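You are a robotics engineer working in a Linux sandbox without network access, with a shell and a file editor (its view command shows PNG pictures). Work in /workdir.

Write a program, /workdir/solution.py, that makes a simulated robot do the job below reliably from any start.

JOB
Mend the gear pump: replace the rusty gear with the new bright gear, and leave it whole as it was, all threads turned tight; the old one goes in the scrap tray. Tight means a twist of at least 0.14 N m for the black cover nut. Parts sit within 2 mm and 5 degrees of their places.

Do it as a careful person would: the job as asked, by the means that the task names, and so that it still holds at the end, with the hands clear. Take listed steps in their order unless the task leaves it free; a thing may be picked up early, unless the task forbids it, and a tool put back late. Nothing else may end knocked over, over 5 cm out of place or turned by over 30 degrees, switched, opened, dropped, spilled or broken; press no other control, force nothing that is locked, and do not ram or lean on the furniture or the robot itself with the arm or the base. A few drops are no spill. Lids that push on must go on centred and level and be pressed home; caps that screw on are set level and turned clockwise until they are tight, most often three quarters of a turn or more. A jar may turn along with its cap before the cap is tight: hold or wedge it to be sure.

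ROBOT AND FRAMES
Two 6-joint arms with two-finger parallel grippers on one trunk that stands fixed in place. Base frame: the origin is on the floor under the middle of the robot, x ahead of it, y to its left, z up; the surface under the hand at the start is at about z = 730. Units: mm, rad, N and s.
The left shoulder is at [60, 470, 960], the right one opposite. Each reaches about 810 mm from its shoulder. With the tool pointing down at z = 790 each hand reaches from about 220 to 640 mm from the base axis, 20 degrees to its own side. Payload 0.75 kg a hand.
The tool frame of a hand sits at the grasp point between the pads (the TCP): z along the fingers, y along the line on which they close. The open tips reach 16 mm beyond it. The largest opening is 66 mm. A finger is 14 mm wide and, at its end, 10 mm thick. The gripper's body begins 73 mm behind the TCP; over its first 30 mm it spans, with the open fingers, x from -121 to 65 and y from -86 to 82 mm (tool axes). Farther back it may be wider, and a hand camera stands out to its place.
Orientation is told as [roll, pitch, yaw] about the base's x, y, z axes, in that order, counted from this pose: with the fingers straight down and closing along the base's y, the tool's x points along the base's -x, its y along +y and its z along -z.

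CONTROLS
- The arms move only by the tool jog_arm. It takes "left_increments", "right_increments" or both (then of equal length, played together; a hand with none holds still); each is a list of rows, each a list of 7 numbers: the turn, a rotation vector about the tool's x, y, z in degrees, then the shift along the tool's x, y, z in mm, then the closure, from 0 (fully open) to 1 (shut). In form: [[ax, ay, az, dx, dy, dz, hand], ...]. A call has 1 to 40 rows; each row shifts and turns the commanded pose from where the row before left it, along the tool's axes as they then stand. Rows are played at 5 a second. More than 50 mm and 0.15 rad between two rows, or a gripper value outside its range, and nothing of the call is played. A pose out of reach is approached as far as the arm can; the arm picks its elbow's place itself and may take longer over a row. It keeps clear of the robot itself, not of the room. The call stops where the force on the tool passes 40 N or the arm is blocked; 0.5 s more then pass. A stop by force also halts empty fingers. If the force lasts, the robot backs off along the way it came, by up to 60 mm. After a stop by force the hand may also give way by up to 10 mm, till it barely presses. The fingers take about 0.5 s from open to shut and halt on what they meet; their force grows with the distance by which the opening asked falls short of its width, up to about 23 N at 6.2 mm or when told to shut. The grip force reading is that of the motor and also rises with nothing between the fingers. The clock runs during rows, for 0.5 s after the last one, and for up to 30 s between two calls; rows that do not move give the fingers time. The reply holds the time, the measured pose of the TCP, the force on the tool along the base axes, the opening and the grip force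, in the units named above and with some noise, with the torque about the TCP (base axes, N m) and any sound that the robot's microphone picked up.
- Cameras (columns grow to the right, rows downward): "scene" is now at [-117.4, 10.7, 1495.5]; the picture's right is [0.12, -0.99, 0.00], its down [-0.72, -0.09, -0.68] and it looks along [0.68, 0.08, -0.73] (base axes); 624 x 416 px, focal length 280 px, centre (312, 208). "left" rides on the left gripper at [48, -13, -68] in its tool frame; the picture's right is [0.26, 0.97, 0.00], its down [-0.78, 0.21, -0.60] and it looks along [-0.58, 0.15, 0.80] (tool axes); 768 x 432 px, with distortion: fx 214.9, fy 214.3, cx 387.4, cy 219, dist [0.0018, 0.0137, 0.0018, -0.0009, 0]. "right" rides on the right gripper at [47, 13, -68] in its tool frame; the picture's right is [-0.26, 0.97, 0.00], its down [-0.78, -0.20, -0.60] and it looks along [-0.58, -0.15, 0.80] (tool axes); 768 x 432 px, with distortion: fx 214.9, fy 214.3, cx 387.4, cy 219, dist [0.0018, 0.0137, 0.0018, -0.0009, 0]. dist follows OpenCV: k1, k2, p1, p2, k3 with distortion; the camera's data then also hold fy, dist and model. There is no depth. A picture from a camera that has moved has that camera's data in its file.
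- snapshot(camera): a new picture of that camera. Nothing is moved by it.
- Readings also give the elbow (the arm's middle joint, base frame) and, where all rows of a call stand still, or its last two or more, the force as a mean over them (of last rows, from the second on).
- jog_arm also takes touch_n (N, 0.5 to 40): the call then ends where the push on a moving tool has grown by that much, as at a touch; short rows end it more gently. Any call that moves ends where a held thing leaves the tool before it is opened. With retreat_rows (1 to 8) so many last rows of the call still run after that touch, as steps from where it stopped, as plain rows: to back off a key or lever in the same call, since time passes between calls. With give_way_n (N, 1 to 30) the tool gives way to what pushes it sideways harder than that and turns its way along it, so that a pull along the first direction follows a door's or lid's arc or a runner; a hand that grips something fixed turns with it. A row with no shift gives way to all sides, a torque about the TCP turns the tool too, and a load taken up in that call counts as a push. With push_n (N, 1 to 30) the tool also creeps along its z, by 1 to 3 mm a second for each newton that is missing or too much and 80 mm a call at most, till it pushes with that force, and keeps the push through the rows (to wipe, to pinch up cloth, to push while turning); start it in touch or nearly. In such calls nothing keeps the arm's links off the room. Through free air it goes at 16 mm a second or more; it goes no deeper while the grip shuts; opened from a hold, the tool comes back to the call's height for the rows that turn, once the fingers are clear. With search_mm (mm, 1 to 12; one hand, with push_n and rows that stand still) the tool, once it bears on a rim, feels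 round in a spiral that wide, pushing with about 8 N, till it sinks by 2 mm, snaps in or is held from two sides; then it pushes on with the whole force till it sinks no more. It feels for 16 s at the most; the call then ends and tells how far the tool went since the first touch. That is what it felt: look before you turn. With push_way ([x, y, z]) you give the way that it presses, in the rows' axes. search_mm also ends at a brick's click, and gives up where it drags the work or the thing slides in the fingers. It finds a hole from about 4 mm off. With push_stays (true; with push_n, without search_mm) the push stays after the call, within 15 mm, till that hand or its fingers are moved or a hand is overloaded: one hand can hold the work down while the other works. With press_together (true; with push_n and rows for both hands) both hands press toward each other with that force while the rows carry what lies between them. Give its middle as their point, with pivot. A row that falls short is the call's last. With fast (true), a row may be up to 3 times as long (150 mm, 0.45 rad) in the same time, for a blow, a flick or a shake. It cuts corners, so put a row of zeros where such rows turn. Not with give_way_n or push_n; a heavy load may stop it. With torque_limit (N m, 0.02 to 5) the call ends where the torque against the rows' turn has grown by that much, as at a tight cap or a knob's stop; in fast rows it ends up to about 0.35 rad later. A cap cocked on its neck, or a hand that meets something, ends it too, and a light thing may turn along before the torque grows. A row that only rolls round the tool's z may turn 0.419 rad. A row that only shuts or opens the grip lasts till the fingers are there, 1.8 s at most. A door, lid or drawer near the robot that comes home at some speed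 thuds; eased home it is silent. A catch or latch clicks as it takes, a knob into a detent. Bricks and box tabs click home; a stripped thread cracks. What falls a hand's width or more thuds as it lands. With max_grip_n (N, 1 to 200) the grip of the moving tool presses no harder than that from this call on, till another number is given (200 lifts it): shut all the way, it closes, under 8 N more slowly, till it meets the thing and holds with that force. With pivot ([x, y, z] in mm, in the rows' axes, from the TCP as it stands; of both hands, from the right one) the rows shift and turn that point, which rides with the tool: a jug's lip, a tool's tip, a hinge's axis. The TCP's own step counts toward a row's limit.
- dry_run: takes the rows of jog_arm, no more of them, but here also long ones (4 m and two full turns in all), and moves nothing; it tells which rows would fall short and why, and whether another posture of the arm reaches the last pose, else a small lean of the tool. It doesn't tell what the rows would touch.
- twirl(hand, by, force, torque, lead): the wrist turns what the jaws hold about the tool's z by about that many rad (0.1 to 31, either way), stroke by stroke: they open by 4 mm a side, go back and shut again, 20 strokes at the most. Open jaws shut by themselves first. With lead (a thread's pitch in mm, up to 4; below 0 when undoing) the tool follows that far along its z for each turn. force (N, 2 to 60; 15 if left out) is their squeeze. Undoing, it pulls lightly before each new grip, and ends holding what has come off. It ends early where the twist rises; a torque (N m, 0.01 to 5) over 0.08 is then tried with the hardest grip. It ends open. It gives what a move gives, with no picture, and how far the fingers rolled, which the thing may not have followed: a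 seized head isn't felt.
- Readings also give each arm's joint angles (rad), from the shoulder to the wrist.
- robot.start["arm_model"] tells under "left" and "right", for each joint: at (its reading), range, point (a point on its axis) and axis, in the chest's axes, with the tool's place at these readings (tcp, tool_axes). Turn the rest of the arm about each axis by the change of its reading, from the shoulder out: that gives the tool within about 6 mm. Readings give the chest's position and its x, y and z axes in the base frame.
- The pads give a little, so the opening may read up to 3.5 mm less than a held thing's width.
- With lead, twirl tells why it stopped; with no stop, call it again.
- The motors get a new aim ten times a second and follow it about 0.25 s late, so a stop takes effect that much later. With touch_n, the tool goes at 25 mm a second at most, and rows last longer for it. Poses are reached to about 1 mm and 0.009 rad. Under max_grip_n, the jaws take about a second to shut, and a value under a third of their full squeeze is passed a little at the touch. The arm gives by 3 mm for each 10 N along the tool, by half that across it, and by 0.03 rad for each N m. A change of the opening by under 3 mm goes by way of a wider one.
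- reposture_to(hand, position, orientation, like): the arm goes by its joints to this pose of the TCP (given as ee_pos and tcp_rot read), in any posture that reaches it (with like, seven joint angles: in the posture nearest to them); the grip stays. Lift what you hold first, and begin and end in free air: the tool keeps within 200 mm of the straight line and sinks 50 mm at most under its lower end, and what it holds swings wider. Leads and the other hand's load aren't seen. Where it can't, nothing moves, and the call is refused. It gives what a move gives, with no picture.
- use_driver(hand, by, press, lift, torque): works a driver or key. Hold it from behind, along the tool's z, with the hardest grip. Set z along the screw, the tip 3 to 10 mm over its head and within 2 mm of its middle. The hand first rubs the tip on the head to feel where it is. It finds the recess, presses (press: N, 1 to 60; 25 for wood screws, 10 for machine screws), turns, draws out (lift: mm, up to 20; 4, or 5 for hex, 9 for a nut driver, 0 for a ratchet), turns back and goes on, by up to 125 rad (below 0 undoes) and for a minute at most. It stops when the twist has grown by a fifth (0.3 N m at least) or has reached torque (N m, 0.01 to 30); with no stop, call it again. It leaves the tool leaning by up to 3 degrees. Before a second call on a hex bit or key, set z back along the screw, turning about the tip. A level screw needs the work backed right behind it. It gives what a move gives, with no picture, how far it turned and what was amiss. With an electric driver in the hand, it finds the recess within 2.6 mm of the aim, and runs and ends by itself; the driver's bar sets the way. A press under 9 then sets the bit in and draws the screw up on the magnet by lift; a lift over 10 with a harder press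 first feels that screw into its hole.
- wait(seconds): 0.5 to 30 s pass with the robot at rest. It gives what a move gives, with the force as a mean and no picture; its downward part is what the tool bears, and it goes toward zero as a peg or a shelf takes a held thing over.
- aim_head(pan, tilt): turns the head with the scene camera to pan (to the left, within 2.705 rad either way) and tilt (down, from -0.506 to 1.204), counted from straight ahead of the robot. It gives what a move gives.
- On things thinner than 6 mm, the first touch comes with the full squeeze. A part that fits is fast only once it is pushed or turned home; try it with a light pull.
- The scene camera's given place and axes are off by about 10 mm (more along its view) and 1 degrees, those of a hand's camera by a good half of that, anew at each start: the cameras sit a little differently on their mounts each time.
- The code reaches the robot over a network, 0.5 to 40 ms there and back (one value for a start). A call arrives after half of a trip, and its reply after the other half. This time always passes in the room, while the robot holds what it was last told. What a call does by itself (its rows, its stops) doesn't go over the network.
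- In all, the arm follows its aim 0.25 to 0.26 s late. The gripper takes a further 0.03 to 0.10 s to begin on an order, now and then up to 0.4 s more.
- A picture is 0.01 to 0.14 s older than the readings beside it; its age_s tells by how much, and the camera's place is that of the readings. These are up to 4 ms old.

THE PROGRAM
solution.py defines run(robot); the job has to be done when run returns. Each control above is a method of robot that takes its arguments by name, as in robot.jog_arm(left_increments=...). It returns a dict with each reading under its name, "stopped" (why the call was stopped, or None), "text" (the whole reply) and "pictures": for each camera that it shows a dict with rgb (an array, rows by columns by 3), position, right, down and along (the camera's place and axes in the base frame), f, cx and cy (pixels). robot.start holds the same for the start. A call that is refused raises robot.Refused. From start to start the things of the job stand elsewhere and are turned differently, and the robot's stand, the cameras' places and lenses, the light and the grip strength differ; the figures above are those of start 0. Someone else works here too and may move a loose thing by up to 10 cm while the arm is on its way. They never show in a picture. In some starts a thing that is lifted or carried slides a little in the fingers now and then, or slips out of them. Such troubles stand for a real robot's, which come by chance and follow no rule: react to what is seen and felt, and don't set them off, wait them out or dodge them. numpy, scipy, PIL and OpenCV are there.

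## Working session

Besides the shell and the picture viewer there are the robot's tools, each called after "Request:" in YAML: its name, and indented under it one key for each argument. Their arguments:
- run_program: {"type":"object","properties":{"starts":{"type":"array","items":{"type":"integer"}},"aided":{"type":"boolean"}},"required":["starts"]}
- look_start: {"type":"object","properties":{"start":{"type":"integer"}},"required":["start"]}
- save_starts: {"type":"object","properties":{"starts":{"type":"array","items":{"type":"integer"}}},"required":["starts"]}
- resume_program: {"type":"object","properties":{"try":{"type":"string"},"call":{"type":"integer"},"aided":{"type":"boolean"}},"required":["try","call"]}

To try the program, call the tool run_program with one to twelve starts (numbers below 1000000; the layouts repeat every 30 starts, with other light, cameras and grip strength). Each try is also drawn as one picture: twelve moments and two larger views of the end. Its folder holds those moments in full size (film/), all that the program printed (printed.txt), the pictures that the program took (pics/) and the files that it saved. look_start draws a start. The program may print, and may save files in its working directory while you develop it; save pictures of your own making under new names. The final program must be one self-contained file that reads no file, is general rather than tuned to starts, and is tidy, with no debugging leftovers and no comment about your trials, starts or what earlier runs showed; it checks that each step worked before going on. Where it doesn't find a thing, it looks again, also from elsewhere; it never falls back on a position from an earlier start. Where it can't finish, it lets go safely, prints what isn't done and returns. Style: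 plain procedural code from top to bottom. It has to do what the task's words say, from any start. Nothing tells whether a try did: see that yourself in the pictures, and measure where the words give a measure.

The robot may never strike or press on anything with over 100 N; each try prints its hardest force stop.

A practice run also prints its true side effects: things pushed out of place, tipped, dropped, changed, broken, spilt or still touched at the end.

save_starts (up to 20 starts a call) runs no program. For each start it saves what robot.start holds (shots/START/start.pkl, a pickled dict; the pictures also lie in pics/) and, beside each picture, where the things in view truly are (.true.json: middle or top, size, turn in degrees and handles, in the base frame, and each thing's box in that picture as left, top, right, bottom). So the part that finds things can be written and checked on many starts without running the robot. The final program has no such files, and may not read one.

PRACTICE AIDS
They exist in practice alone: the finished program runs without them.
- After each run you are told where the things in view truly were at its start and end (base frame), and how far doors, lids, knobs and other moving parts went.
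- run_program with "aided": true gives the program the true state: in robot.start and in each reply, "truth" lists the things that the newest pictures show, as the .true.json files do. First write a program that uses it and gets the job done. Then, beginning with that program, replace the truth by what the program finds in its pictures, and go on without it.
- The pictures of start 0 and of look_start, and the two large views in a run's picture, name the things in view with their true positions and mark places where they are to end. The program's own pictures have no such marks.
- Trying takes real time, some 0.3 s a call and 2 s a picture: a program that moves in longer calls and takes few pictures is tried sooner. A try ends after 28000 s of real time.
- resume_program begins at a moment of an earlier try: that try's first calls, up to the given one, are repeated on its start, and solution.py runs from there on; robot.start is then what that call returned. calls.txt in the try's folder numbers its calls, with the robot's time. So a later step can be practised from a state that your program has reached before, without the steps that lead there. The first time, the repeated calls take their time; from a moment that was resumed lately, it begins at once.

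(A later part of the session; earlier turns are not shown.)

```bash
cd /workdir; cut -c1-150 runs/005_start0/printed.txt | sed -e 's/move left//' -e 's/w 65.*None//' | head -165; python3 -c "import matplotlib; print(matplotlib.__version__)"
```

```text
 move right [ 330. -230. 1000.] err [ 2.1  4.7 -4. ] [-0.63  0.74  0.06] F [3.9, 5.3, 1.3] T [-0.08, 0.08, -0.02] w 66.0 0.1 None t 1.6
  [425.  85. 900.] err [-1.5  4.5 -0.6] [0.46 0.34 0.11] F [-6.3, 7.1, -1.3] T [0.09, 0.13, -0.02]  t 3.5
[424.9, 89.8, 899.3] [0.806, 0.677, 0.0, 1.084, 0.0, 1.388, 0.808] [-6.4, 7.1, -1.4]
[425.1, 89.5, 899.5] [0.808, 0.677, 0.0, 1.082, 0.0, 1.388, 0.808] [-6.0, 5.7, -0.6]
[425.4, 88.3, 900.4] [0.808, 0.679, 0.0, 1.082, 0.0, 1.388, 0.808] [-4.2, 4.1, -0.9]
[425.5, 88.1, 900.5] [0.808, 0.679, 0.0, 1.08, 0.0, 1.388, 0.808] [-6.0, 5.6, -0.1]
ax0  [427.  85. 900.] err [0.2 2.5 0.8] [0.11 0.17 0.11] F [-7.1, 7.2, -1.5] T [-0.14, -0.08, -0.01]  t 8.4
ax0  [429.  85. 900.] err [-1.4 -0.3  1. ] [0.11 0.17 0.11] F [-7.7, 8.1, -1.1] T [-0.13, -0.06, 0.04]  t 9.2
ax0  [431.  85. 900.] err [-2.1 -0.1  0.1] [0.11 0.06 0.11] F [-8.2, 8.2, -1.9] T [-0.13, -0.09, 0.02]  t 9.9
ax0  [433.  85. 900.] err [-2.1 -0.3  1.3] [0.11 0.17 0.11] F [-7.5, 8.5, -1.4] T [-0.12, -0.07, 0.04]  t 10.7
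ax0  [435.  85. 900.] err [-1.9  1.1 -0.1] [0.11 0.17 0.11] F [-8.4, 7.6, -0.7] T [-0.14, -0.07, 0.0]  t 11.4
ax0  [437.  85. 900.] err [-2.2  0.5  1.9] [0.11 0.17 0.11] F [-9.2, 7.9, -1.5] T [-0.11, -0.1, 0.04]  t 12.2
ax0  [439.  85. 900.] err [-1.2 -0.2  1.6] [0.11 0.17 0.11] F [-8.7, 8.6, -1.6] T [-0.13, -0.08, 0.0]  t 12.9
ax0  [441.  85. 900.] err [-0.9 -0.5  1.5] [0.11 0.17 0.11] F [-8.3, 7.5, -2.0] T [-0.09, -0.1, 0.01]  t 13.7
ax0  [443.  85. 900.] err [-1.2  0.6  1.2] [0.11 0.06 0.11] F [-7.8, 7.5, -1.0] T [-0.11, -0.08, 0.03]  t 14.4
ax0  [445.  85. 900.] err [-1.9  0.6  1.1] [0.11 0.17 0.11] F [-8.4, 7.9, -1.4] T [-0.06, -0.08, 0.04]  t 15.2
ax0  [447.  85. 900.] err [-2.3  0.2  0.9] [0.11 0.17 0.11] F [-8.4, 8.6, -1.8] T [-0.14, -0.11, 0.01]  t 15.9
ax0  [449.  85. 900.] err [-3.2 -0.3  1.8] [0.11 0.17 0.11] F [-9.0, 7.8, -1.7] T [-0.16, -0.09, -0.01]  t 16.7
ax0  [451.  85. 900.] err [-2.8  0.4  1.5] [0.11 0.17 0.11] F [-8.5, 8.8, -1.7] T [-0.14, -0.1, 0.03]  t 17.4
ax0  [453.  85. 900.] err [-2.   0.5  1.5] [0.11 0.17 0.11] F [-9.4, 8.8, -2.0] T [-0.13, -0.07, -0.01]  t 18.2
ax0  [455.  85. 900.] err [-2.2  0.2  0.4] [0.11 0.17 0.11] F [-8.7, 9.1, -2.8] T [-0.06, -0.1, -0.03]  t 18.9
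ax0  [453.  85. 900.] err [-0.2  0.2  0.3] [0.11 0.17 0.11] F [2.2, -2.8, 2.5] T [0.08, 0.12, 0.01]  t 19.7
ax0  [451.  85. 900.] err [ 1.1  1.2 -0.5] [0.23 0.23 0.11] F [4.0, -3.2, 2.3] T [0.09, 0.13, 0.0]  t 20.4
ax0  [449.  85. 900.] err [ 1.9  1.  -2.3] [0.34 0.29 0.11] F [4.9, -4.4, 2.4] T [0.1, 0.12, -0.03]  t 21.2
ax0  [447.  85. 900.] err [ 1.8  2.3 -8.1] [0.86 0.75 0.22] F [6.5, -4.4, 1.5] T [0.11, 0.1, -0.02]  t 21.9
ax0  [445.  85. 900.] err [  0.9   2.2 -11.4] [0.97 0.98 0.16] F [7.6, -6.4, 1.0] T [0.12, 0.14, -0.02]  t 22.7
ax0  [443.  85. 900.] err [  1.6   0.6 -12.8] [1.14 1.09 0.16] F [8.5, -7.6, 0.7] T [0.05, 0.12, -0.03]  t 23.4
ax0  [441.  85. 900.] err [  0.6   2.4 -18.5] [1.55 1.38 0.1 ] F [8.6, -9.0, -0.3] T [0.11, 0.08, 0.0]  t 24.2
ax0  [439.  85. 900.] err [  0.1   2.  -19.2] [1.49 1.49 0.15] F [9.9, -10.1, -0.4] T [0.07, 0.1, 0.01]  t 24.9
ax0  [437.  85. 900.] err [ -0.1   2.9 -18.9] [1.49 1.49 0.15] F [9.9, -9.9, -0.1] T [0.14, 0.15, -0.04]  t 25.6
ax0  [435.  85. 900.] err [  0.8   3.6 -18.1] [1.49 1.49 0.15] F [9.3, -9.2, -0.1] T [0.12, 0.12, -0.02]  t 26.4
ax0  [433.  85. 900.] err [ -1.1   1.8 -18.7] [1.49 1.49 0.15] F [10.2, -10.0, -0.2] T [0.1, 0.11, -0.05]  t 27.1
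ax0  [431.  85. 900.] err [  0.2   2.4 -18. ] [1.49 1.49 0.04] F [8.7, -8.9, -0.8] T [0.07, 0.09, -0.03]  t 27.9
ax0  [429.  85. 900.] err [ -0.1   3.  -17.7] [1.49 1.49 0.04] F [8.6, -8.4, -0.1] T [0.11, 0.12, -0.04]  t 28.6
ax0  [427.  85. 900.] err [  1.1   0.6 -18.6] [1.55 1.38 0.04] F [8.1, -8.5, -0.1] T [0.08, 0.06, -0.03]  t 29.4
ax0  [425.  85. 900.] err [ -0.4   2.5 -16.6] [1.54 1.55 0.21] F [9.0, -8.6, 0.7] T [0.09, 0.1, -0.02]  t 30.1
ax0  [423.  85. 900.] err [ -1.2   1.9 -16.7] [1.54 1.55 0.21] F [8.4, -8.4, -0.1] T [0.14, 0.09, 0.0]  t 31.0
ax0  [421.  85. 900.] err [  0.8   1.8 -17.2] [1.6  1.44 0.21] F [8.8, -8.7, -0.7] T [0.11, 0.12, 0.01]  t 31.7
ax0  [419.  85. 900.] err [  0.1   2.  -17.5] [1.6  1.44 0.21] F [8.2, -8.8, -0.7] T [0.05, 0.1, -0.01]  t 32.5
ax0  [417.  85. 900.] err [  0.1   1.3 -18.6] [1.6  1.44 0.21] F [9.0, -8.3, 0.4] T [0.09, 0.09, 0.03]  t 33.2
ax0  [415.  85. 900.] err [ -0.3   1.5 -19.1] [1.6  1.44 0.21] F [8.4, -8.8, -0.1] T [0.09, 0.09, 0.01]  t 34.0
ax0  [413.  85. 900.] err [  0.6   1.2 -18.7] [1.6  1.44 0.21] F [9.0, -8.5, 0.0] T [0.08, 0.1, -0.02]  t 34.7
ax0  [411.  85. 900.] err [  1.5   0.8 -17.4] [1.6  1.44 0.21] F [8.0, -8.2, -0.4] T [0.11, 0.14, 0.01]  t 35.5
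ax0  [409.  85. 900.] err [  0.3   2.  -18.7] [1.6  1.44 0.21] F [8.4, -7.8, -0.1] T [0.08, 0.11, 0.0]  t 36.2
ax0  [407.  85. 900.] err [  0.2   1.6 -16.2] [1.6  1.32 0.21] F [7.1, -8.5, 0.3] T [0.11, 0.09, -0.04]  t 37.0
ax0  [405.  85. 900.] err [ -0.3   1.8 -18.3] [1.6  1.43 0.09] F [7.6, -9.0, 0.4] T [0.07, 0.09, -0.02]  t 37.7
ax0  [407.  85. 900.] err [ -2.3   1.8 -18.2] [1.6  1.43 0.09] F [5.1, -6.0, -0.5] T [0.06, 0.08, -0.01]  t 38.5
ax0  [409.  85. 900.] err [ -4.3   1.8 -17.9] [1.6  1.32 0.1 ] F [0.8, -1.7, -2.7] T [-0.08, 0.0, 0.01]  t 39.2
ax0  [411.  85. 900.] err [ -4.1   1.4 -16.6] [ 1.55  1.32 -0.02] F [-3.3, 1.3, -2.9] T [-0.09, -0.12, 0.02]  t 40.0
ax0  [413.  85. 900.] err [ -3.1   1.1 -11.2] [1.26 1.15 0.04] F [-3.9, 3.9, -3.2] T [-0.09, -0.09, 0.02]  t 40.7
ax0  [415.  85. 900.] err [ -2.6   1.2 -10. ] [1.03 0.8  0.05] F [-4.4, 3.1, -1.4] T [-0.15, -0.05, 0.02]  t 41.5
ax0  [417.  85. 900.] err [-2.9  0.2 -7.4] [ 0.57  0.52 -0.  ] F [-5.5, 5.1, -1.7] T [-0.11, -0.1, 0.03]  t 42.2
ax0  [419.  85. 900.] err [-1.8 -0.8 -3.8] [ 0.52  0.23 -0.  ] F [-6.7, 6.5, -1.5] T [-0.13, -0.06, 0.02]  t 43.0
ax0  [421.  85. 900.] err [-3.6  0.1 -1. ] [0.23 0.17 0.17] F [-6.3, 6.6, -2.8] T [-0.1, -0.08, 0.0]  t 43.7
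ax0  [423.  85. 900.] err [-2.8 -0.4 -0.2] [0.11 0.   0.11] F [-7.5, 8.4, -0.5] T [-0.1, -0.04, 0.03]  t 44.5
ax0  [425.  85. 900.] err [-3.1 -0.2  1.9] [0.11 0.   0.11] F [-6.9, 8.5, -0.3] T [-0.12, -0.06, 0.01]  t 45.2
[422.3, 84.8, 902.1] [0.817, 0.677, 0.0, 1.079, 0.0, 1.388, 0.819] [-6.3, 6.3, -1.6]
[422.1, 84.8, 903.5] [0.817, 0.677, 0.0, 1.077, 0.0, 1.388, 0.819] [-5.6, 6.6, -0.7]
[422.3, 84.7, 903.5] [0.815, 0.677, 0.0, 1.077, 0.0, 1.388, 0.819] [-5.7, 5.3, -0.9]
ax1  [425.  87. 900.] err [-1.4 -0.5  2. ] [0.11 0.   0.11] F [2.8, -3.2, 2.9] T [0.13, 0.07, 0.01]  t 50.5
ax1  [425.  89. 900.] err [ 0.3 -0.8 -0.3] [0.23 0.11 0.11] F [3.2, -3.7, 2.3] T [0.07, 0.12, -0.01]  t 51.3
ax1  [425.  91. 900.] err [-0.7 -0.7 -4.7] [0.63 0.57 0.11] F [3.8, -6.0, 0.2] T [0.1, 0.12, 0.02]  t 52.0
ax1  [425.  93. 900.] err [-1.6 -0.6 -7.2] [0.74 0.63 0.11] F [5.6, -5.7, 0.8] T [0.07, 0.1, -0.01]  t 52.8
ax1  [425.  95. 900.] err [-1.  -0.1 -7. ] [0.74 0.75 0.11] F [6.0, -7.2, 1.1] T [0.07, 0.07, -0.01]  t 53.5
ax1  [425.  97. 900.] err [ -3.6  -0.8 -13.4] [1.32 1.03 0.1 ] F [6.4, -7.7, -0.4] T [0.1, 0.08, 0.0]  t 54.3
ax1  [425.  99. 900.] err [ -3.    1.3 -16.8] [1.49 1.32 0.1 ] F [7.8, -8.3, -0.8] T [0.07, 0.09, -0.01]  t 55.0
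ax1  [425. 101. 900.] err [ -2.9   0.8 -16.9] [1.6  1.38 0.1 ] F [7.4, -8.5, -0.3] T [0.07, 0.09, 0.01]  t 55.8
ax1  [425. 103. 900.] err [ -2.5   0.7 -17.3] [1.6  1.38 0.1 ] F [8.5, -8.3, 0.3] T [0.11, 0.11, 0.03]  t 56.5
ax1  [425. 105. 900.] err [ -2.1  -0.4 -16.5] [1.6  1.38 0.1 ] F [7.5, -7.9, 0.0] T [0.15, 0.12, 0.01]  t 57.3
ax1  [425. 107. 900.] err [ -2.7  -0.3 -15.3] [1.6  1.38 0.21] F [7.8, -8.6, -1.3] T [0.11, 0.05, 0.01]  t 58.0
ax1  [425. 109. 900.] err [ -2.9  -0.1 -15.7] [1.55 1.38 0.1 ] F [7.8, -8.6, -0.1] T [0.11, 0.09, 0.01]  t 58.8
ax1  [425. 111. 900.] err [ -2.3  -1.6 -16.1] [1.55 1.38 0.1 ] F [7.5, -7.6, -1.1] T [0.11, 0.11, 0.03]  t 59.5
ax1  [425. 113. 900.] err [ -1.9  -0.6 -17.3] [1.55 1.38 0.1 ] F [7.7, -8.8, -0.1] T [0.1, 0.12, 0.0]  t 60.3
ax1  [425. 115. 900.] err [ -1.4  -1.4 -16. ] [1.55 1.38 0.1 ] F [7.5, -7.5, -0.3] T [0.07, 0.11, 0.03]  t 61.1
ax1  [425. 113. 900.] err [ -2.1   2.4 -17.1] [1.55 1.38 0.1 ] F [2.8, -2.4, -1.4] T [0.05, 0.03, -0.02]  t 61.9
ax1  [425. 111. 900.] err [ -2.3   3.  -15.3] [1.37 1.32 0.16] F [-2.7, 2.3, -3.6] T [-0.14, -0.1, -0.02]  t 62.6
ax1  [425. 109. 900.] err [ -1.5   5.  -14.5] [1.26 1.2  0.1 ] F [-2.5, 2.3, -3.4] T [-0.1, -0.14, 0.02]  t 63.4
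ax1  [425. 107. 900.] err [ -1.2   3.4 -10.7] [0.91 0.92 0.22] F [-3.3, 3.9, -2.3] T [-0.15, -0.1, -0.02]  t 64.1
ax1  [425. 105. 900.] err [-1.  3. -8.] [0.86 0.8  0.22] F [-2.9, 4.4, -2.2] T [-0.09, -0.11, 0.0]  t 64.9
ax1  [425. 103. 900.] err [-1.6  5.1 -6.1] [0.74 0.63 0.11] F [-4.9, 5.9, -2.0] T [-0.09, -0.07, 0.01]  t 65.6
ax1  [425. 101. 900.] err [-1.7  3.4 -3.1] [0.34 0.34 0.23] F [-6.3, 5.7, -1.8] T [-0.08, -0.06, -0.04]  t 66.3
ax1  [425.  99. 900.] err [-1.6  2.5  0.1] [0.11 0.17 0.11] F [-6.9, 7.2, -0.7] T [-0.14, -0.12, 0.0]  t 67.1
ax1  [425.  97. 900.] err [-0.8  2.1  2. ] [-0.    0.06  0.11] F [-7.0, 7.0, -1.0] T [-0.11, -0.09, -0.05]  t 67.8
ax1  [425.  95. 900.] err [-1.3  3.6  0.5] [-0.    0.06  0.11] F [-6.8, 8.2, -1.5] T [-0.12, -0.1, -0.06]  t 68.6
ax1  [425.  93. 900.] err [-0.7  1.7  1.7] [-0.    0.06  0.06] F [-7.3, 8.1, -1.3] T [-0.15, -0.1, -0.02]  t 69.3
ax1  [425.  91. 900.] err [-0.7  2.4  1.3] [-0.    0.06  0.06] F [-6.8, 7.3, -1.8] T [-0.11, -0.08, 0.02]  t 70.1
ax1  [425.  89. 900.] err [-0.8  2.7  0.7] [-0.    0.06  0.06] F [-7.2, 7.5, -0.1] T [-0.11, -0.11, 0.01]  t 70.8
ax1  [425.  87. 900.] err [-1.7  3.1  1.4] [0.11 0.06 0.06] F [-7.4, 7.8, -0.6] T [-0.12, -0.12, -0.04]  t 71.6
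ax1  [425.  85. 900.] err [0.1 2.9 1.3] [-0.    0.06  0.06] F [-6.7, 8.8, -0.5] T [-0.09, -0.1, -0.01]  t 72.3
ax1  [425.  83. 900.] err [0.4 2.6 2.2] [-0.    0.06  0.11] F [-7.3, 7.9, -0.9] T [-0.14, -0.11, -0.01]  t 73.1
ax1  [425.  81. 900.] err [0.1 2.1 1.8] [-0.    0.06  0.11] F [-7.7, 6.9, -1.6] T [-0.14, -0.11, 0.01]  t 73.8
ax1  [425.  79. 900.] err [-0.8  2.5  2. ] [-0.    0.06  0.11] F [-6.3, 8.5, -1.5] T [-0.13, -0.13, 0.01]  t 74.6
ax1  [425.  77. 900.] err [0.9 3.3 1.7] [-0.    0.06  0.11] F [-8.3, 8.6, -1.2] T [-0.09, -0.08, -0.04]  t 75.3
ax1  [425.  75. 900.] err [-0.3  2.7  0.8] [-0.    0.06  0.11] F [-7.6, 8.0, -0.8] T [-0.1, -0.08, -0.01]  t 76.1
ax1  [425.  73. 900.] err [-0.6  2.   1. ] [-0.    0.06  0.11] F [-8.4, 8.0, -1.7] T [-0.12, -0.1, -0.03]  t 76.8
ax1  [425.  71. 900.] err [0.7 2.2 1.1] [0.11 0.06 0.11] F [-7.7, 9.1, -1.3] T [-0.1, -0.08, -0.01]  t 77.6
ax1  [425.  69. 900.] err [0.8 2.5 1.8] [-0.    0.06  0.06] F [-7.4, 9.3, -1.2] T [-0.1, -0.11, -0.02]  t 78.3
ax1  [425.  67. 900.] err [1.4 2.2 0.9] [-0.    0.06  0.06] F [-7.3, 8.8, -1.9] T [-0.12, -0.08, -0.01]  t 79.1
ax1  [425.  65. 900.] err [0.2 1.8 1.1] [-0.    0.06  0.06] F [-8.0, 9.0, -1.3] T [-0.14, -0.1, -0.01]  t 79.9
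ax1  [425.  67. 900.] err [ 0.4 -0.6  0.8] [-0.    0.06  0.06] F [2.8, -2.8, 2.1] T [0.09, 0.1, -0.02]  t 80.7
ax1  [425.  69. 900.] err [ 0.1 -0.6 -2.3] [0.46 0.23 0.11] F [4.0, -3.9, 2.3] T [0.1, 0.14, 0.0]  t 81.4
ax1  [425.  71. 900.] err [-0.3 -1.  -5.6] [0.57 0.4  0.11] F [4.9, -5.9, 1.6] T [0.09, 0.12, 0.05]  t 82.2
ax1  [425.  73. 900.] err [-2.8 -1.9 -7.9] [0.92 0.69 0.05] F [6.1, -6.5, 1.7] T [0.08, 0.13, 0.03]  t 82.9
ax1  [425.  75. 900.] err [ -1.4  -0.5 -12.1] [1.2  1.03 0.1 ] F [7.9, -7.3, 0.6] T [0.08, 0.07, 0.01]  t 83.7
ax1  [425.  77. 900.] err [ -3.    1.4 -16.3] [1.55 1.26 0.04] F [7.0, -8.5, -0.6] T [0.08, 0.07, 0.02]  t 84.4
ax1  [425.  79. 900.] err [ -1.6   0.7 -17.5] [1.72 1.49 0.09] F [8.6, -9.6, -0.4] T [0.08, 0.11, -0.01]  t 85.2
ax1  [425.  81. 900.] err [ -3.   -0.1 -18.9] [1.6  1.49 0.09] F [8.0, -9.8, 0.1] T [0.07, 0.11, 0.01]  t 85.9
ax1  [425.  83. 900.] err [ -2.2  -0.1 -19.9] [1.6  1.49 0.09] F [8.6, -9.1, -0.3] T [0.12, 0.1, 0.03]  t 86.7
ax1  [425.  85. 900.] err [ -2.4  -0.9 -18.9] [1.72 1.49 0.09] F [8.5, -9.9, -0.4] T [0.12, 0.1, -0.02]  t 87.4
[422.5, 84.4, 881.2] [0.815, 0.724, 0.0, 1.063, -0.002, 1.395, 0.817] [7.3, -8.0, -1.2]
[422.5, 84.6, 881.5] [0.815, 0.723, 0.0, 1.065, -0.002, 1.393, 0.817] [7.2, -7.6, -1.0]
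[422.8, 85.9, 881.7] [0.815, 0.723, 0.0, 1.065, -0.002, 1.393, 0.817] [6.0, -6.8, -1.0]
ax2  [425.  85. 903.] err [ -2.2   0.9 -20.9] [1.6  1.49 0.21] F [6.5, -7.9, -1.7] T [-0.01, 0.01, 0.05]  t 92.8
ax2  [425.  85. 906.] err [ -3.    1.2 -21.2] [1.77 1.49 0.21] F [3.4, -2.4, -2.7] T [-0.07, -0.08, 0.03]  t 93.5
ax2  [425.  85. 909.] err [ -3.5   2.6 -21.7] [2.   1.72 0.26] F [1.2, -1.4, -4.4] T [-0.13, -0.11, 0.0]  t 94.3
ax2  [425.  85. 912.] err [ -2.9   2.6 -23.3] [1.95 1.84 0.14] F [-1.5, 0.6, -4.4] T [-0.12, -0.09, 0.0]  t 95.0
ax2  [425.  85. 915.] err [ -4.3   2.8 -23.7] [1.95 1.84 0.14] F [-0.4, -0.3, -4.1] T [-0.08, -0.09, -0.02]  t 95.8
ax2  [425.  85. 918.] err [ -4.    3.2 -23.5] [1.95 1.84 0.14] F [-1.5, 0.3, -4.2] T [-0.09, -0.09, 0.03]  t 96.5
ax2  [425.  85. 921.] err [ -3.2   2.3 -23.7] [2.06 1.67 0.2 ] F [-1.2, 0.2, -3.2] T [-0.1, -0.11, 0.0]  t 97.3
ax2  [425.  85. 924.] err [ -4.2   3.2 -23.4] [2.12 1.84 0.14] F [-1.1, 0.5, -3.1] T [-0.1, -0.11, 0.01]  t 98.1
ax2  [425.  85. 927.] err [ -2.6   1.6 -22.2] [1.89 1.61 0.2 ] F [-1.2, -0.2, -3.9] T [-0.09, -0.09, 0.0]  t 98.8
ax2  [425.  85. 930.] err [ -3.5   1.1 -22.7] [2.   1.72 0.26] F [-0.6, 0.9, -3.9] T [-0.11, -0.1, 0.0]  t 99.6
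ax2  [425.  85. 933.] err [ -2.6   2.1 -22.6] [2.   1.78 0.08] F [-0.9, 0.8, -4.1] T [-0.1, -0.09, 0.01]  t 100.4
ax2  [425.  85. 936.] err [ -2.7   4.  -24. ] [2.   1.78 0.08] F [-0.8, 0.4, -3.2] T [-0.11, -0.12, 0.01]  t 101.1
ax2  [425.  85. 939.] err [ -2.9   1.6 -23.1] [2.   1.78 0.08] F [-0.2, 0.5, -3.1] T [-0.14, -0.09, -0.01]  t 101.8
ax2  [425.  85. 942.] err [ -2.9   1.1 -23.8] [2.17 1.89 0.14] F [-1.6, 1.1, -4.2] T [-0.15, -0.12, 0.01]  t 102.6
ax2  [425.  85. 945.] err [ -2.2   1.5 -24.4] [2.17 1.89 0.14] F [-1.3, 1.1, -4.0] T [-0.11, -0.12, 0.03]  t 103.3
ax2  [425.  85. 942.] err [ -2.    1.4 -20.9] [2.   1.9  0.25] F [3.0, -2.9, -1.8] T [0.11, 0.11, 0.01]  t 104.1
ax2  [425.  85. 939.] err [ -0.5   0.2 -19. ] [1.72 1.55 0.21] F [4.6, -5.5, -0.1] T [0.14, 0.09, 0.03]  t 104.8
ax2  [425.  85. 936.] err [ -0.6   0.6 -17.7] [1.66 1.26 0.27] F [8.2, -9.2, 1.0] T [0.11, 0.12, 0.0]  t 105.6
ax2  [425.  85. 933.] err [ -2.1  -0.6 -14.4] [1.43 1.15 0.21] F [8.1, -9.4, 1.0] T [0.13, 0.08, 0.02]  t 106.3
ax2  [425.  85. 930.] err [ -0.6   0.8 -15.4] [1.55 1.21 0.16] F [5.9, -6.5, 0.4] T [0.11, 0.11, 0.01]  t 107.1
ax2  [425.  85. 927.] err [ -0.6   0.2 -14.2] [1.32 1.09 0.16] F [7.5, -7.1, 0.7] T [0.16, 0.13, -0.03]  t 107.8
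ax2  [425.  85. 924.] err [ -1.1   0.3 -11.9] [1.14 1.03 0.22] F [7.0, -7.8, 0.5] T [0.12, 0.11, 0.03]  t 108.6
ax2  [425.  85. 921.] err [ -0.4  -0.5 -11. ] [1.03 0.92 0.22] F [5.1, -6.0, 0.7] T [0.12, 0.1, 0.02]  t 109.3
ax2  [425.  85. 918.] err [-0.5 -0.7 -8.7] [0.92 0.8  0.17] F [7.1, -6.7, 0.9] T [0.13, 0.08, 0.0]  t 110.1
ax2  [425.  85. 915.] err [ -0.8  -1.1 -10.4] [0.92 0.8  0.17] F [6.3, -6.3, 2.1] T [0.07, 0.11, 0.02]  t 110.8
ax2  [425.  85. 912.] err [  0.   -0.1 -10. ] [0.92 0.8  0.17] F [6.5, -6.8, 0.3] T [0.13, 0.1, 0.0]  t 111.6
ax2  [425.  85. 909.] err [-1.2  0.4 -8.9] [0.8  0.69 0.34] F [4.3, -6.2, 0.1] T [0.09, 0.07, 0.02]  t 112.3
ax2  [425.  85. 906.] err [ 0.  -0.4 -5.4] [0.74 0.46 0.17] F [5.0, -5.7, 1.3] T [0.12, 0.11, 0.02]  t 113.1
ax2  [425.  85. 903.] err [ 0.2 -1.  -3.8] [0.52 0.29 0.17] F [4.2, -5.0, 1.0] T [0.12, 0.1, 0.0]  t 113.8
ax2  [425.  85. 900.] err [ 0.6 -0.7 -3.7] [0.46 0.29 0.17] F [4.2, -5.1, 2.3] T [0.1, 0.11, 0.02]  t 114.6
ax2  [425.  85. 897.] err [ 0.4 -0.3 -3.9] [0.46 0.29 0.17] F [3.9, -4.8, 1.5] T [0.12, 0.12, -0.02]  t 115.3
ax2  [425.  85. 894.] err [ 0.8 -0.7 -1.1] [0.34 0.17 0.23] F [4.0, -2.6, 1.9] T [0.12, 0.07, 0.02]  t 116.1
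ax2  [425.  85. 891.] err [ 1.6 -1.4  1.3] [0.23 0.   0.17] F [2.7, -1.3, 3.1] T [0.07, 0.11, 0.01]  t 116.8
ax2  [425.  85. 888.] err [ 0.9 -0.2  2.6] [ 0.11 -0.11  0.17] F [3.1, -3.1, 2.6] T [0.15, 0.07, 0.0]  t 117.6
ax2  [425.  85. 885.] err [ 0.9 -0.5  3.9] [-0.11 -0.11  0.17] F [2.8, -2.1, 2.9] T [0.1, 0.1, 0.02]  t 118.3
ax2  [425.  85. 882.] err [ 1.7 -1.5  6.2] [-0.23 -0.23  0.17] F [1.6, -1.8, 2.0] T [0.12, 0.11, 0.01]  t 119.1
ax2  [425.  85. 879.] err [ 0.1 -0.7  5.5] [-0.23 -0.23  0.17] F [-0.3, -0.8, 2.8] T [0.07, 0.08, 0.02]  t 119.9
ax2  [425.  85. 876.] err [ 0.2 -1.5  6.3] [-0.34 -0.4   0.23] F [1.0, -2.0, 3.0] T [0.09, 0.1, -0.02]  t 120.7
ax2  [425.  85. 873.] err [ 1.3 -1.3  6.5] [-0.34 -0.4   0.23] F [2.0, -2.1, 1.8] T [0.13, 0.11, 0.03]  t 121.4
ax2  [425.  85. 870.] err [ 1.3 -1.5  6.8] [-0.34 -0.4   0.23] F [2.1, -2.4, 2.1] T [0.11, 0.13, 0.04]  t 122.2
ax2  [425.  85. 873.] err [ 1.  -1.   4.1] [-0.23 -0.4   0.23] F [0.1, -1.3, 1.7] T [-0.12, -0.05, -0.02]  t 122.9
ax2  [425.  85. 876.] err [0.6 1.5 0.9] [ 0.   -0.11  0.17] F [-2.7, 1.0, 0.6] T [-0.1, -0.08, 0.01]  t 123.7
ax2  [425.  85. 879.] err [-0.7  1.2 -2.6] [0.29 0.12 0.17] F [-1.5, 2.3, -0.7] T [-0.13, -0.09, -0.01]  t 124.4
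ax2  [425.  85. 882.] err [-1.9  1.3 -6.6] [0.57 0.52 0.17] F [-6.1, 6.1, -1.5] T [-0.15, -0.15, -0.01]  t 125.2
ax2  [425.  85. 885.] err [-1.4  2.  -6.4] [0.8  0.57 0.23] F [-6.0, 5.1, -1.4] T [-0.1, -0.1, 0.02]  t 125.9
ax2  [425.  85. 888.] err [-1.8  2.1 -8.6] [0.8  0.57 0.23] F [-5.4, 5.0, -2.5] T [-0.1, -0.09, 0.04]  t 126.7
ax2  [425.  85. 891.] err [ -2.2   2.7 -10.1] [1.03 0.86 0.16] F [-4.9, 5.0, -1.8] T [-0.14, -0.11, 0.03]  t 127.4
ax2  [425.  85. 894.] err [ -1.6   2.  -11.5] [1.09 0.92 0.22] F [-3.7, 5.0, -1.7] T [-0.13, -0.09, 0.01]  t 128.2
ax2  [425.  85. 897.] err [ -2.9   2.1 -12.8] [1.32 1.09 0.16] F [-3.5, 3.7, -1.9] T [-0.13, -0.07, -0.02]  t 128.9
ax2  [425.  85. 900.] err [ -2.8   1.5 -14.3] [1.32 1.09 0.16] F [-3.4, 3.2, -3.5] T [-0.09, -0.1, 0.02]  t 129.7
[422.1, 87.3, 886.0] [0.813, 0.705, 0.0, 1.079, -0.002, 1.386, 0.815] [-3.3, 2.3, -1.8]
[422.2, 87.1, 886.5] [0.813, 0.703, 0.0, 1.079, -0.002, 1.386, 0.815] [-0.2, 0.7, -2.1]
[423.1, 87.8, 886.2] [0.813, 0.703, 0.0, 1.077, -0.002, 1.388, 0.815] [0.3, 0.7, -1.5]Traceback (most recent call last):
  File "<string>", line 1, in <module>
    import matplotlib; print(matplotlib.__version__)
    ^^^^^^^^^^^^^^^^^
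ModuleNotFoundError: No module named 'matplotlib'
```

```bash
cd /workdir; cat > dev/kin.py <<'EOF'
import numpy as np, pickle, cv2
from scipy.spatial.transform import Rotation as Rot
R0 = np.diag([-1.0, 1.0, -1.0])
def rot_of(rpy): return Rot.from_euler('xyz', rpy).as_matrix() @ R0
IDX=[0,1,3,4,5,6]
class Arm:
    def __init__(s, start, h):
        m=start['arm_model'][h]
        C=np.array(start['chest axes']).T; c=np.array(start['chest position'])
        s.at=np.array(m['at'])[IDX]; s.pt=np.array(m['point'])[IDX]@C.T+c; s.ax=np.array(m['axis'])[IDX]@C.T
        s.ax/=np.linalg.norm(s.ax,axis=1)[:,None]
        s.tcp=C@np.array(m['tcp'])+c; s.R=Rot.from_matrix(C@np.array(m['tool_axes']).T).as_matrix()
    def fk(s,q,jac=False):
        R=np.eye(3); t=np.zeros(3); A=[];P=[]
        for i in range(6):
            A.append(R@s.ax[i]);P.append(R@s.pt[i]+t)
            Ri=Rot.from_rotvec(s.ax[i]*(q[i]-s.at[i])).as_matrix()
            t=t+R@(s.pt[i]-Ri@s.pt[i]); R=R@Ri
        p=R@s.tcp+t; Q=R@s.R
        if not jac: return p,Q
        A=np.array(A);P=np.array(P)
        return p,Q,np.vstack([np.cross(A,p-P).T,A.T])
    def ik(s,p,R,q):
        q=np.array(q,float)
        for _ in range(30):
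            a,Q,J=s.fk(q,True)
            e=np.r_[p-a,Rot.from_matrix(R@Q.T).as_rotvec()]
            d=np.linalg.solve(J,e); q+=np.clip(d,-.3,.3)
            if abs(d).max()<1e-7: break
        return q
def plot(series, out, W=1500, H=200, labels=None):
    im=np.full((H*len(series),W,3),255,np.uint8)
    cols=[(0,0,200),(200,0,0),(0,150,0),(0,150,200),(150,0,150),(0,0,0)]
    for k,ss in enumerate(series):
        ss=[np.asarray(s,float) for s in ss]
        lo=min(np.nanmin(s) for s in ss); hi=max(np.nanmax(s) for s in ss)+1e-9
        Y=lambda v:int(k*H+H-10-(v-lo)/(hi-lo)*(H-20))
        if lo<0<hi: cv2.line(im,(0,Y(0)),(W,Y(0)),(200,200,200))
        for j,s in enumerate(ss):
            pts=np.array([(int(60+i*(W-70)/max(1,len(s)-1)),Y(v)) for i,v in enumerate(s) if np.isfinite(v)])
            cv2.polylines(im,[pts],False,cols[j%6],1,cv2.LINE_AA)
            for p in pts: cv2.circle(im,tuple(map(int,p)),2,cols[j%6],-1)
        cv2.putText(im,'%.4g'%hi,(0,k*H+14),0,.45,(0,0,0));cv2.putText(im,'%.4g'%lo,(0,k*H+H-6),0,.45,(0,0,0))
        if labels: cv2.putText(im,labels[k],(0,k*H+H//2),0,.45,(0,0,0))
        cv2.line(im,(0,k*H),(W,k*H),(0,0,0))
    cv2.imwrite(out,im)
EOF
cat > /tmp/a.py <<'EOF'
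import sys; sys.path.insert(0,'dev')
from kin import *
np.set_printoptions(precision=4,suppress=True,linewidth=200)
L=pickle.load(open('runs/005_start0/log.pkl','rb'))
A=Arm(L[0][1],'left')
QC=[];QM=[];TAU=[];E=[]
for t,r in L:
    if 'cmd' not in r: continue
    q=np.array(r['left_joint angles'])[IDX]
    qc=A.ik(*r['cmd'],q); qm=A.ik(np.array(r['left_ee_pos']),rot_of(r['left_tcp_rot']),q)
    p,Q,J=A.fk(q,True); J[:3]/=1000
    E.append(np.r_[p-r['left_ee_pos'],qm-q])
    QC.append(qc);QM.append(qm);TAU.append(J.T@np.r_[r['left_ft_force'],r['left_wrist_torque']])
QC,QM,TAU=map(np.array,(QC,QM,TAU))
print(np.mean(E,0),np.std(E,0))
plot([[QC[:,i]-QC[0,i],QM[:,i]-QC[0,i],(QC-QM)[:,i]] for i in range(6)],'/tmp/a.png',H=250)
plot([[TAU[:,i],-np.polyfit((QC-QM)[:,i],-TAU[:,i],1)[0]*(QC-QM)[:,i]] for i in range(6)],'/tmp/b.png')
for i in range(6): print(np.polyfit((QC-QM)[:,i],-TAU[:,i],1), np.percentile((QC-QM)[:,i],[2,10,50,90,98]))
print(J)
EOF
python3 /tmp/a.py
```

```text
[ 0.2801 -0.1175 -0.0852  0.0001 -0.0011  0.0017  0.0004 -0.0005  0.0001] [0.614  0.6499 0.7259 0.0013 0.0027 0.0049 0.0013 0.0032 0.0017]
[28.5873 -0.0093] [-0.0055 -0.0045 -0.0014  0.0034  0.0048]
[-17.7561  -0.5576] [-0.0438 -0.0409 -0.0136  0.0077  0.0101]
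[172.4663  -0.1375] [-0.0191 -0.0144 -0.0001  0.0144  0.0214]
[-2.8555 -0.0156] [-0.003  -0.0007  0.001   0.0039  0.0087]
[-163.8505   -0.5267] [-0.0143 -0.0113 -0.0038  0.004   0.0087]
[2.4191 0.0054] [-0.0089 -0.007  -0.0036  0.002   0.0053]
[[-0.3835 -0.0428 -0.176  -0.1429 -0.1372  0.    ]
 [-0.3643  0.0452  0.1861 -0.135   0.1452  0.0001]
 [-0.     -0.5289 -0.2924 -0.001   0.0022  0.    ]
 [ 0.      0.7264  0.7264 -0.675   0.727   0.0043]
 [ 0.      0.6873  0.6873  0.7134  0.6866 -0.0116]
 [-1.      0.     -0.      0.188   0.0048  0.9999]]
```

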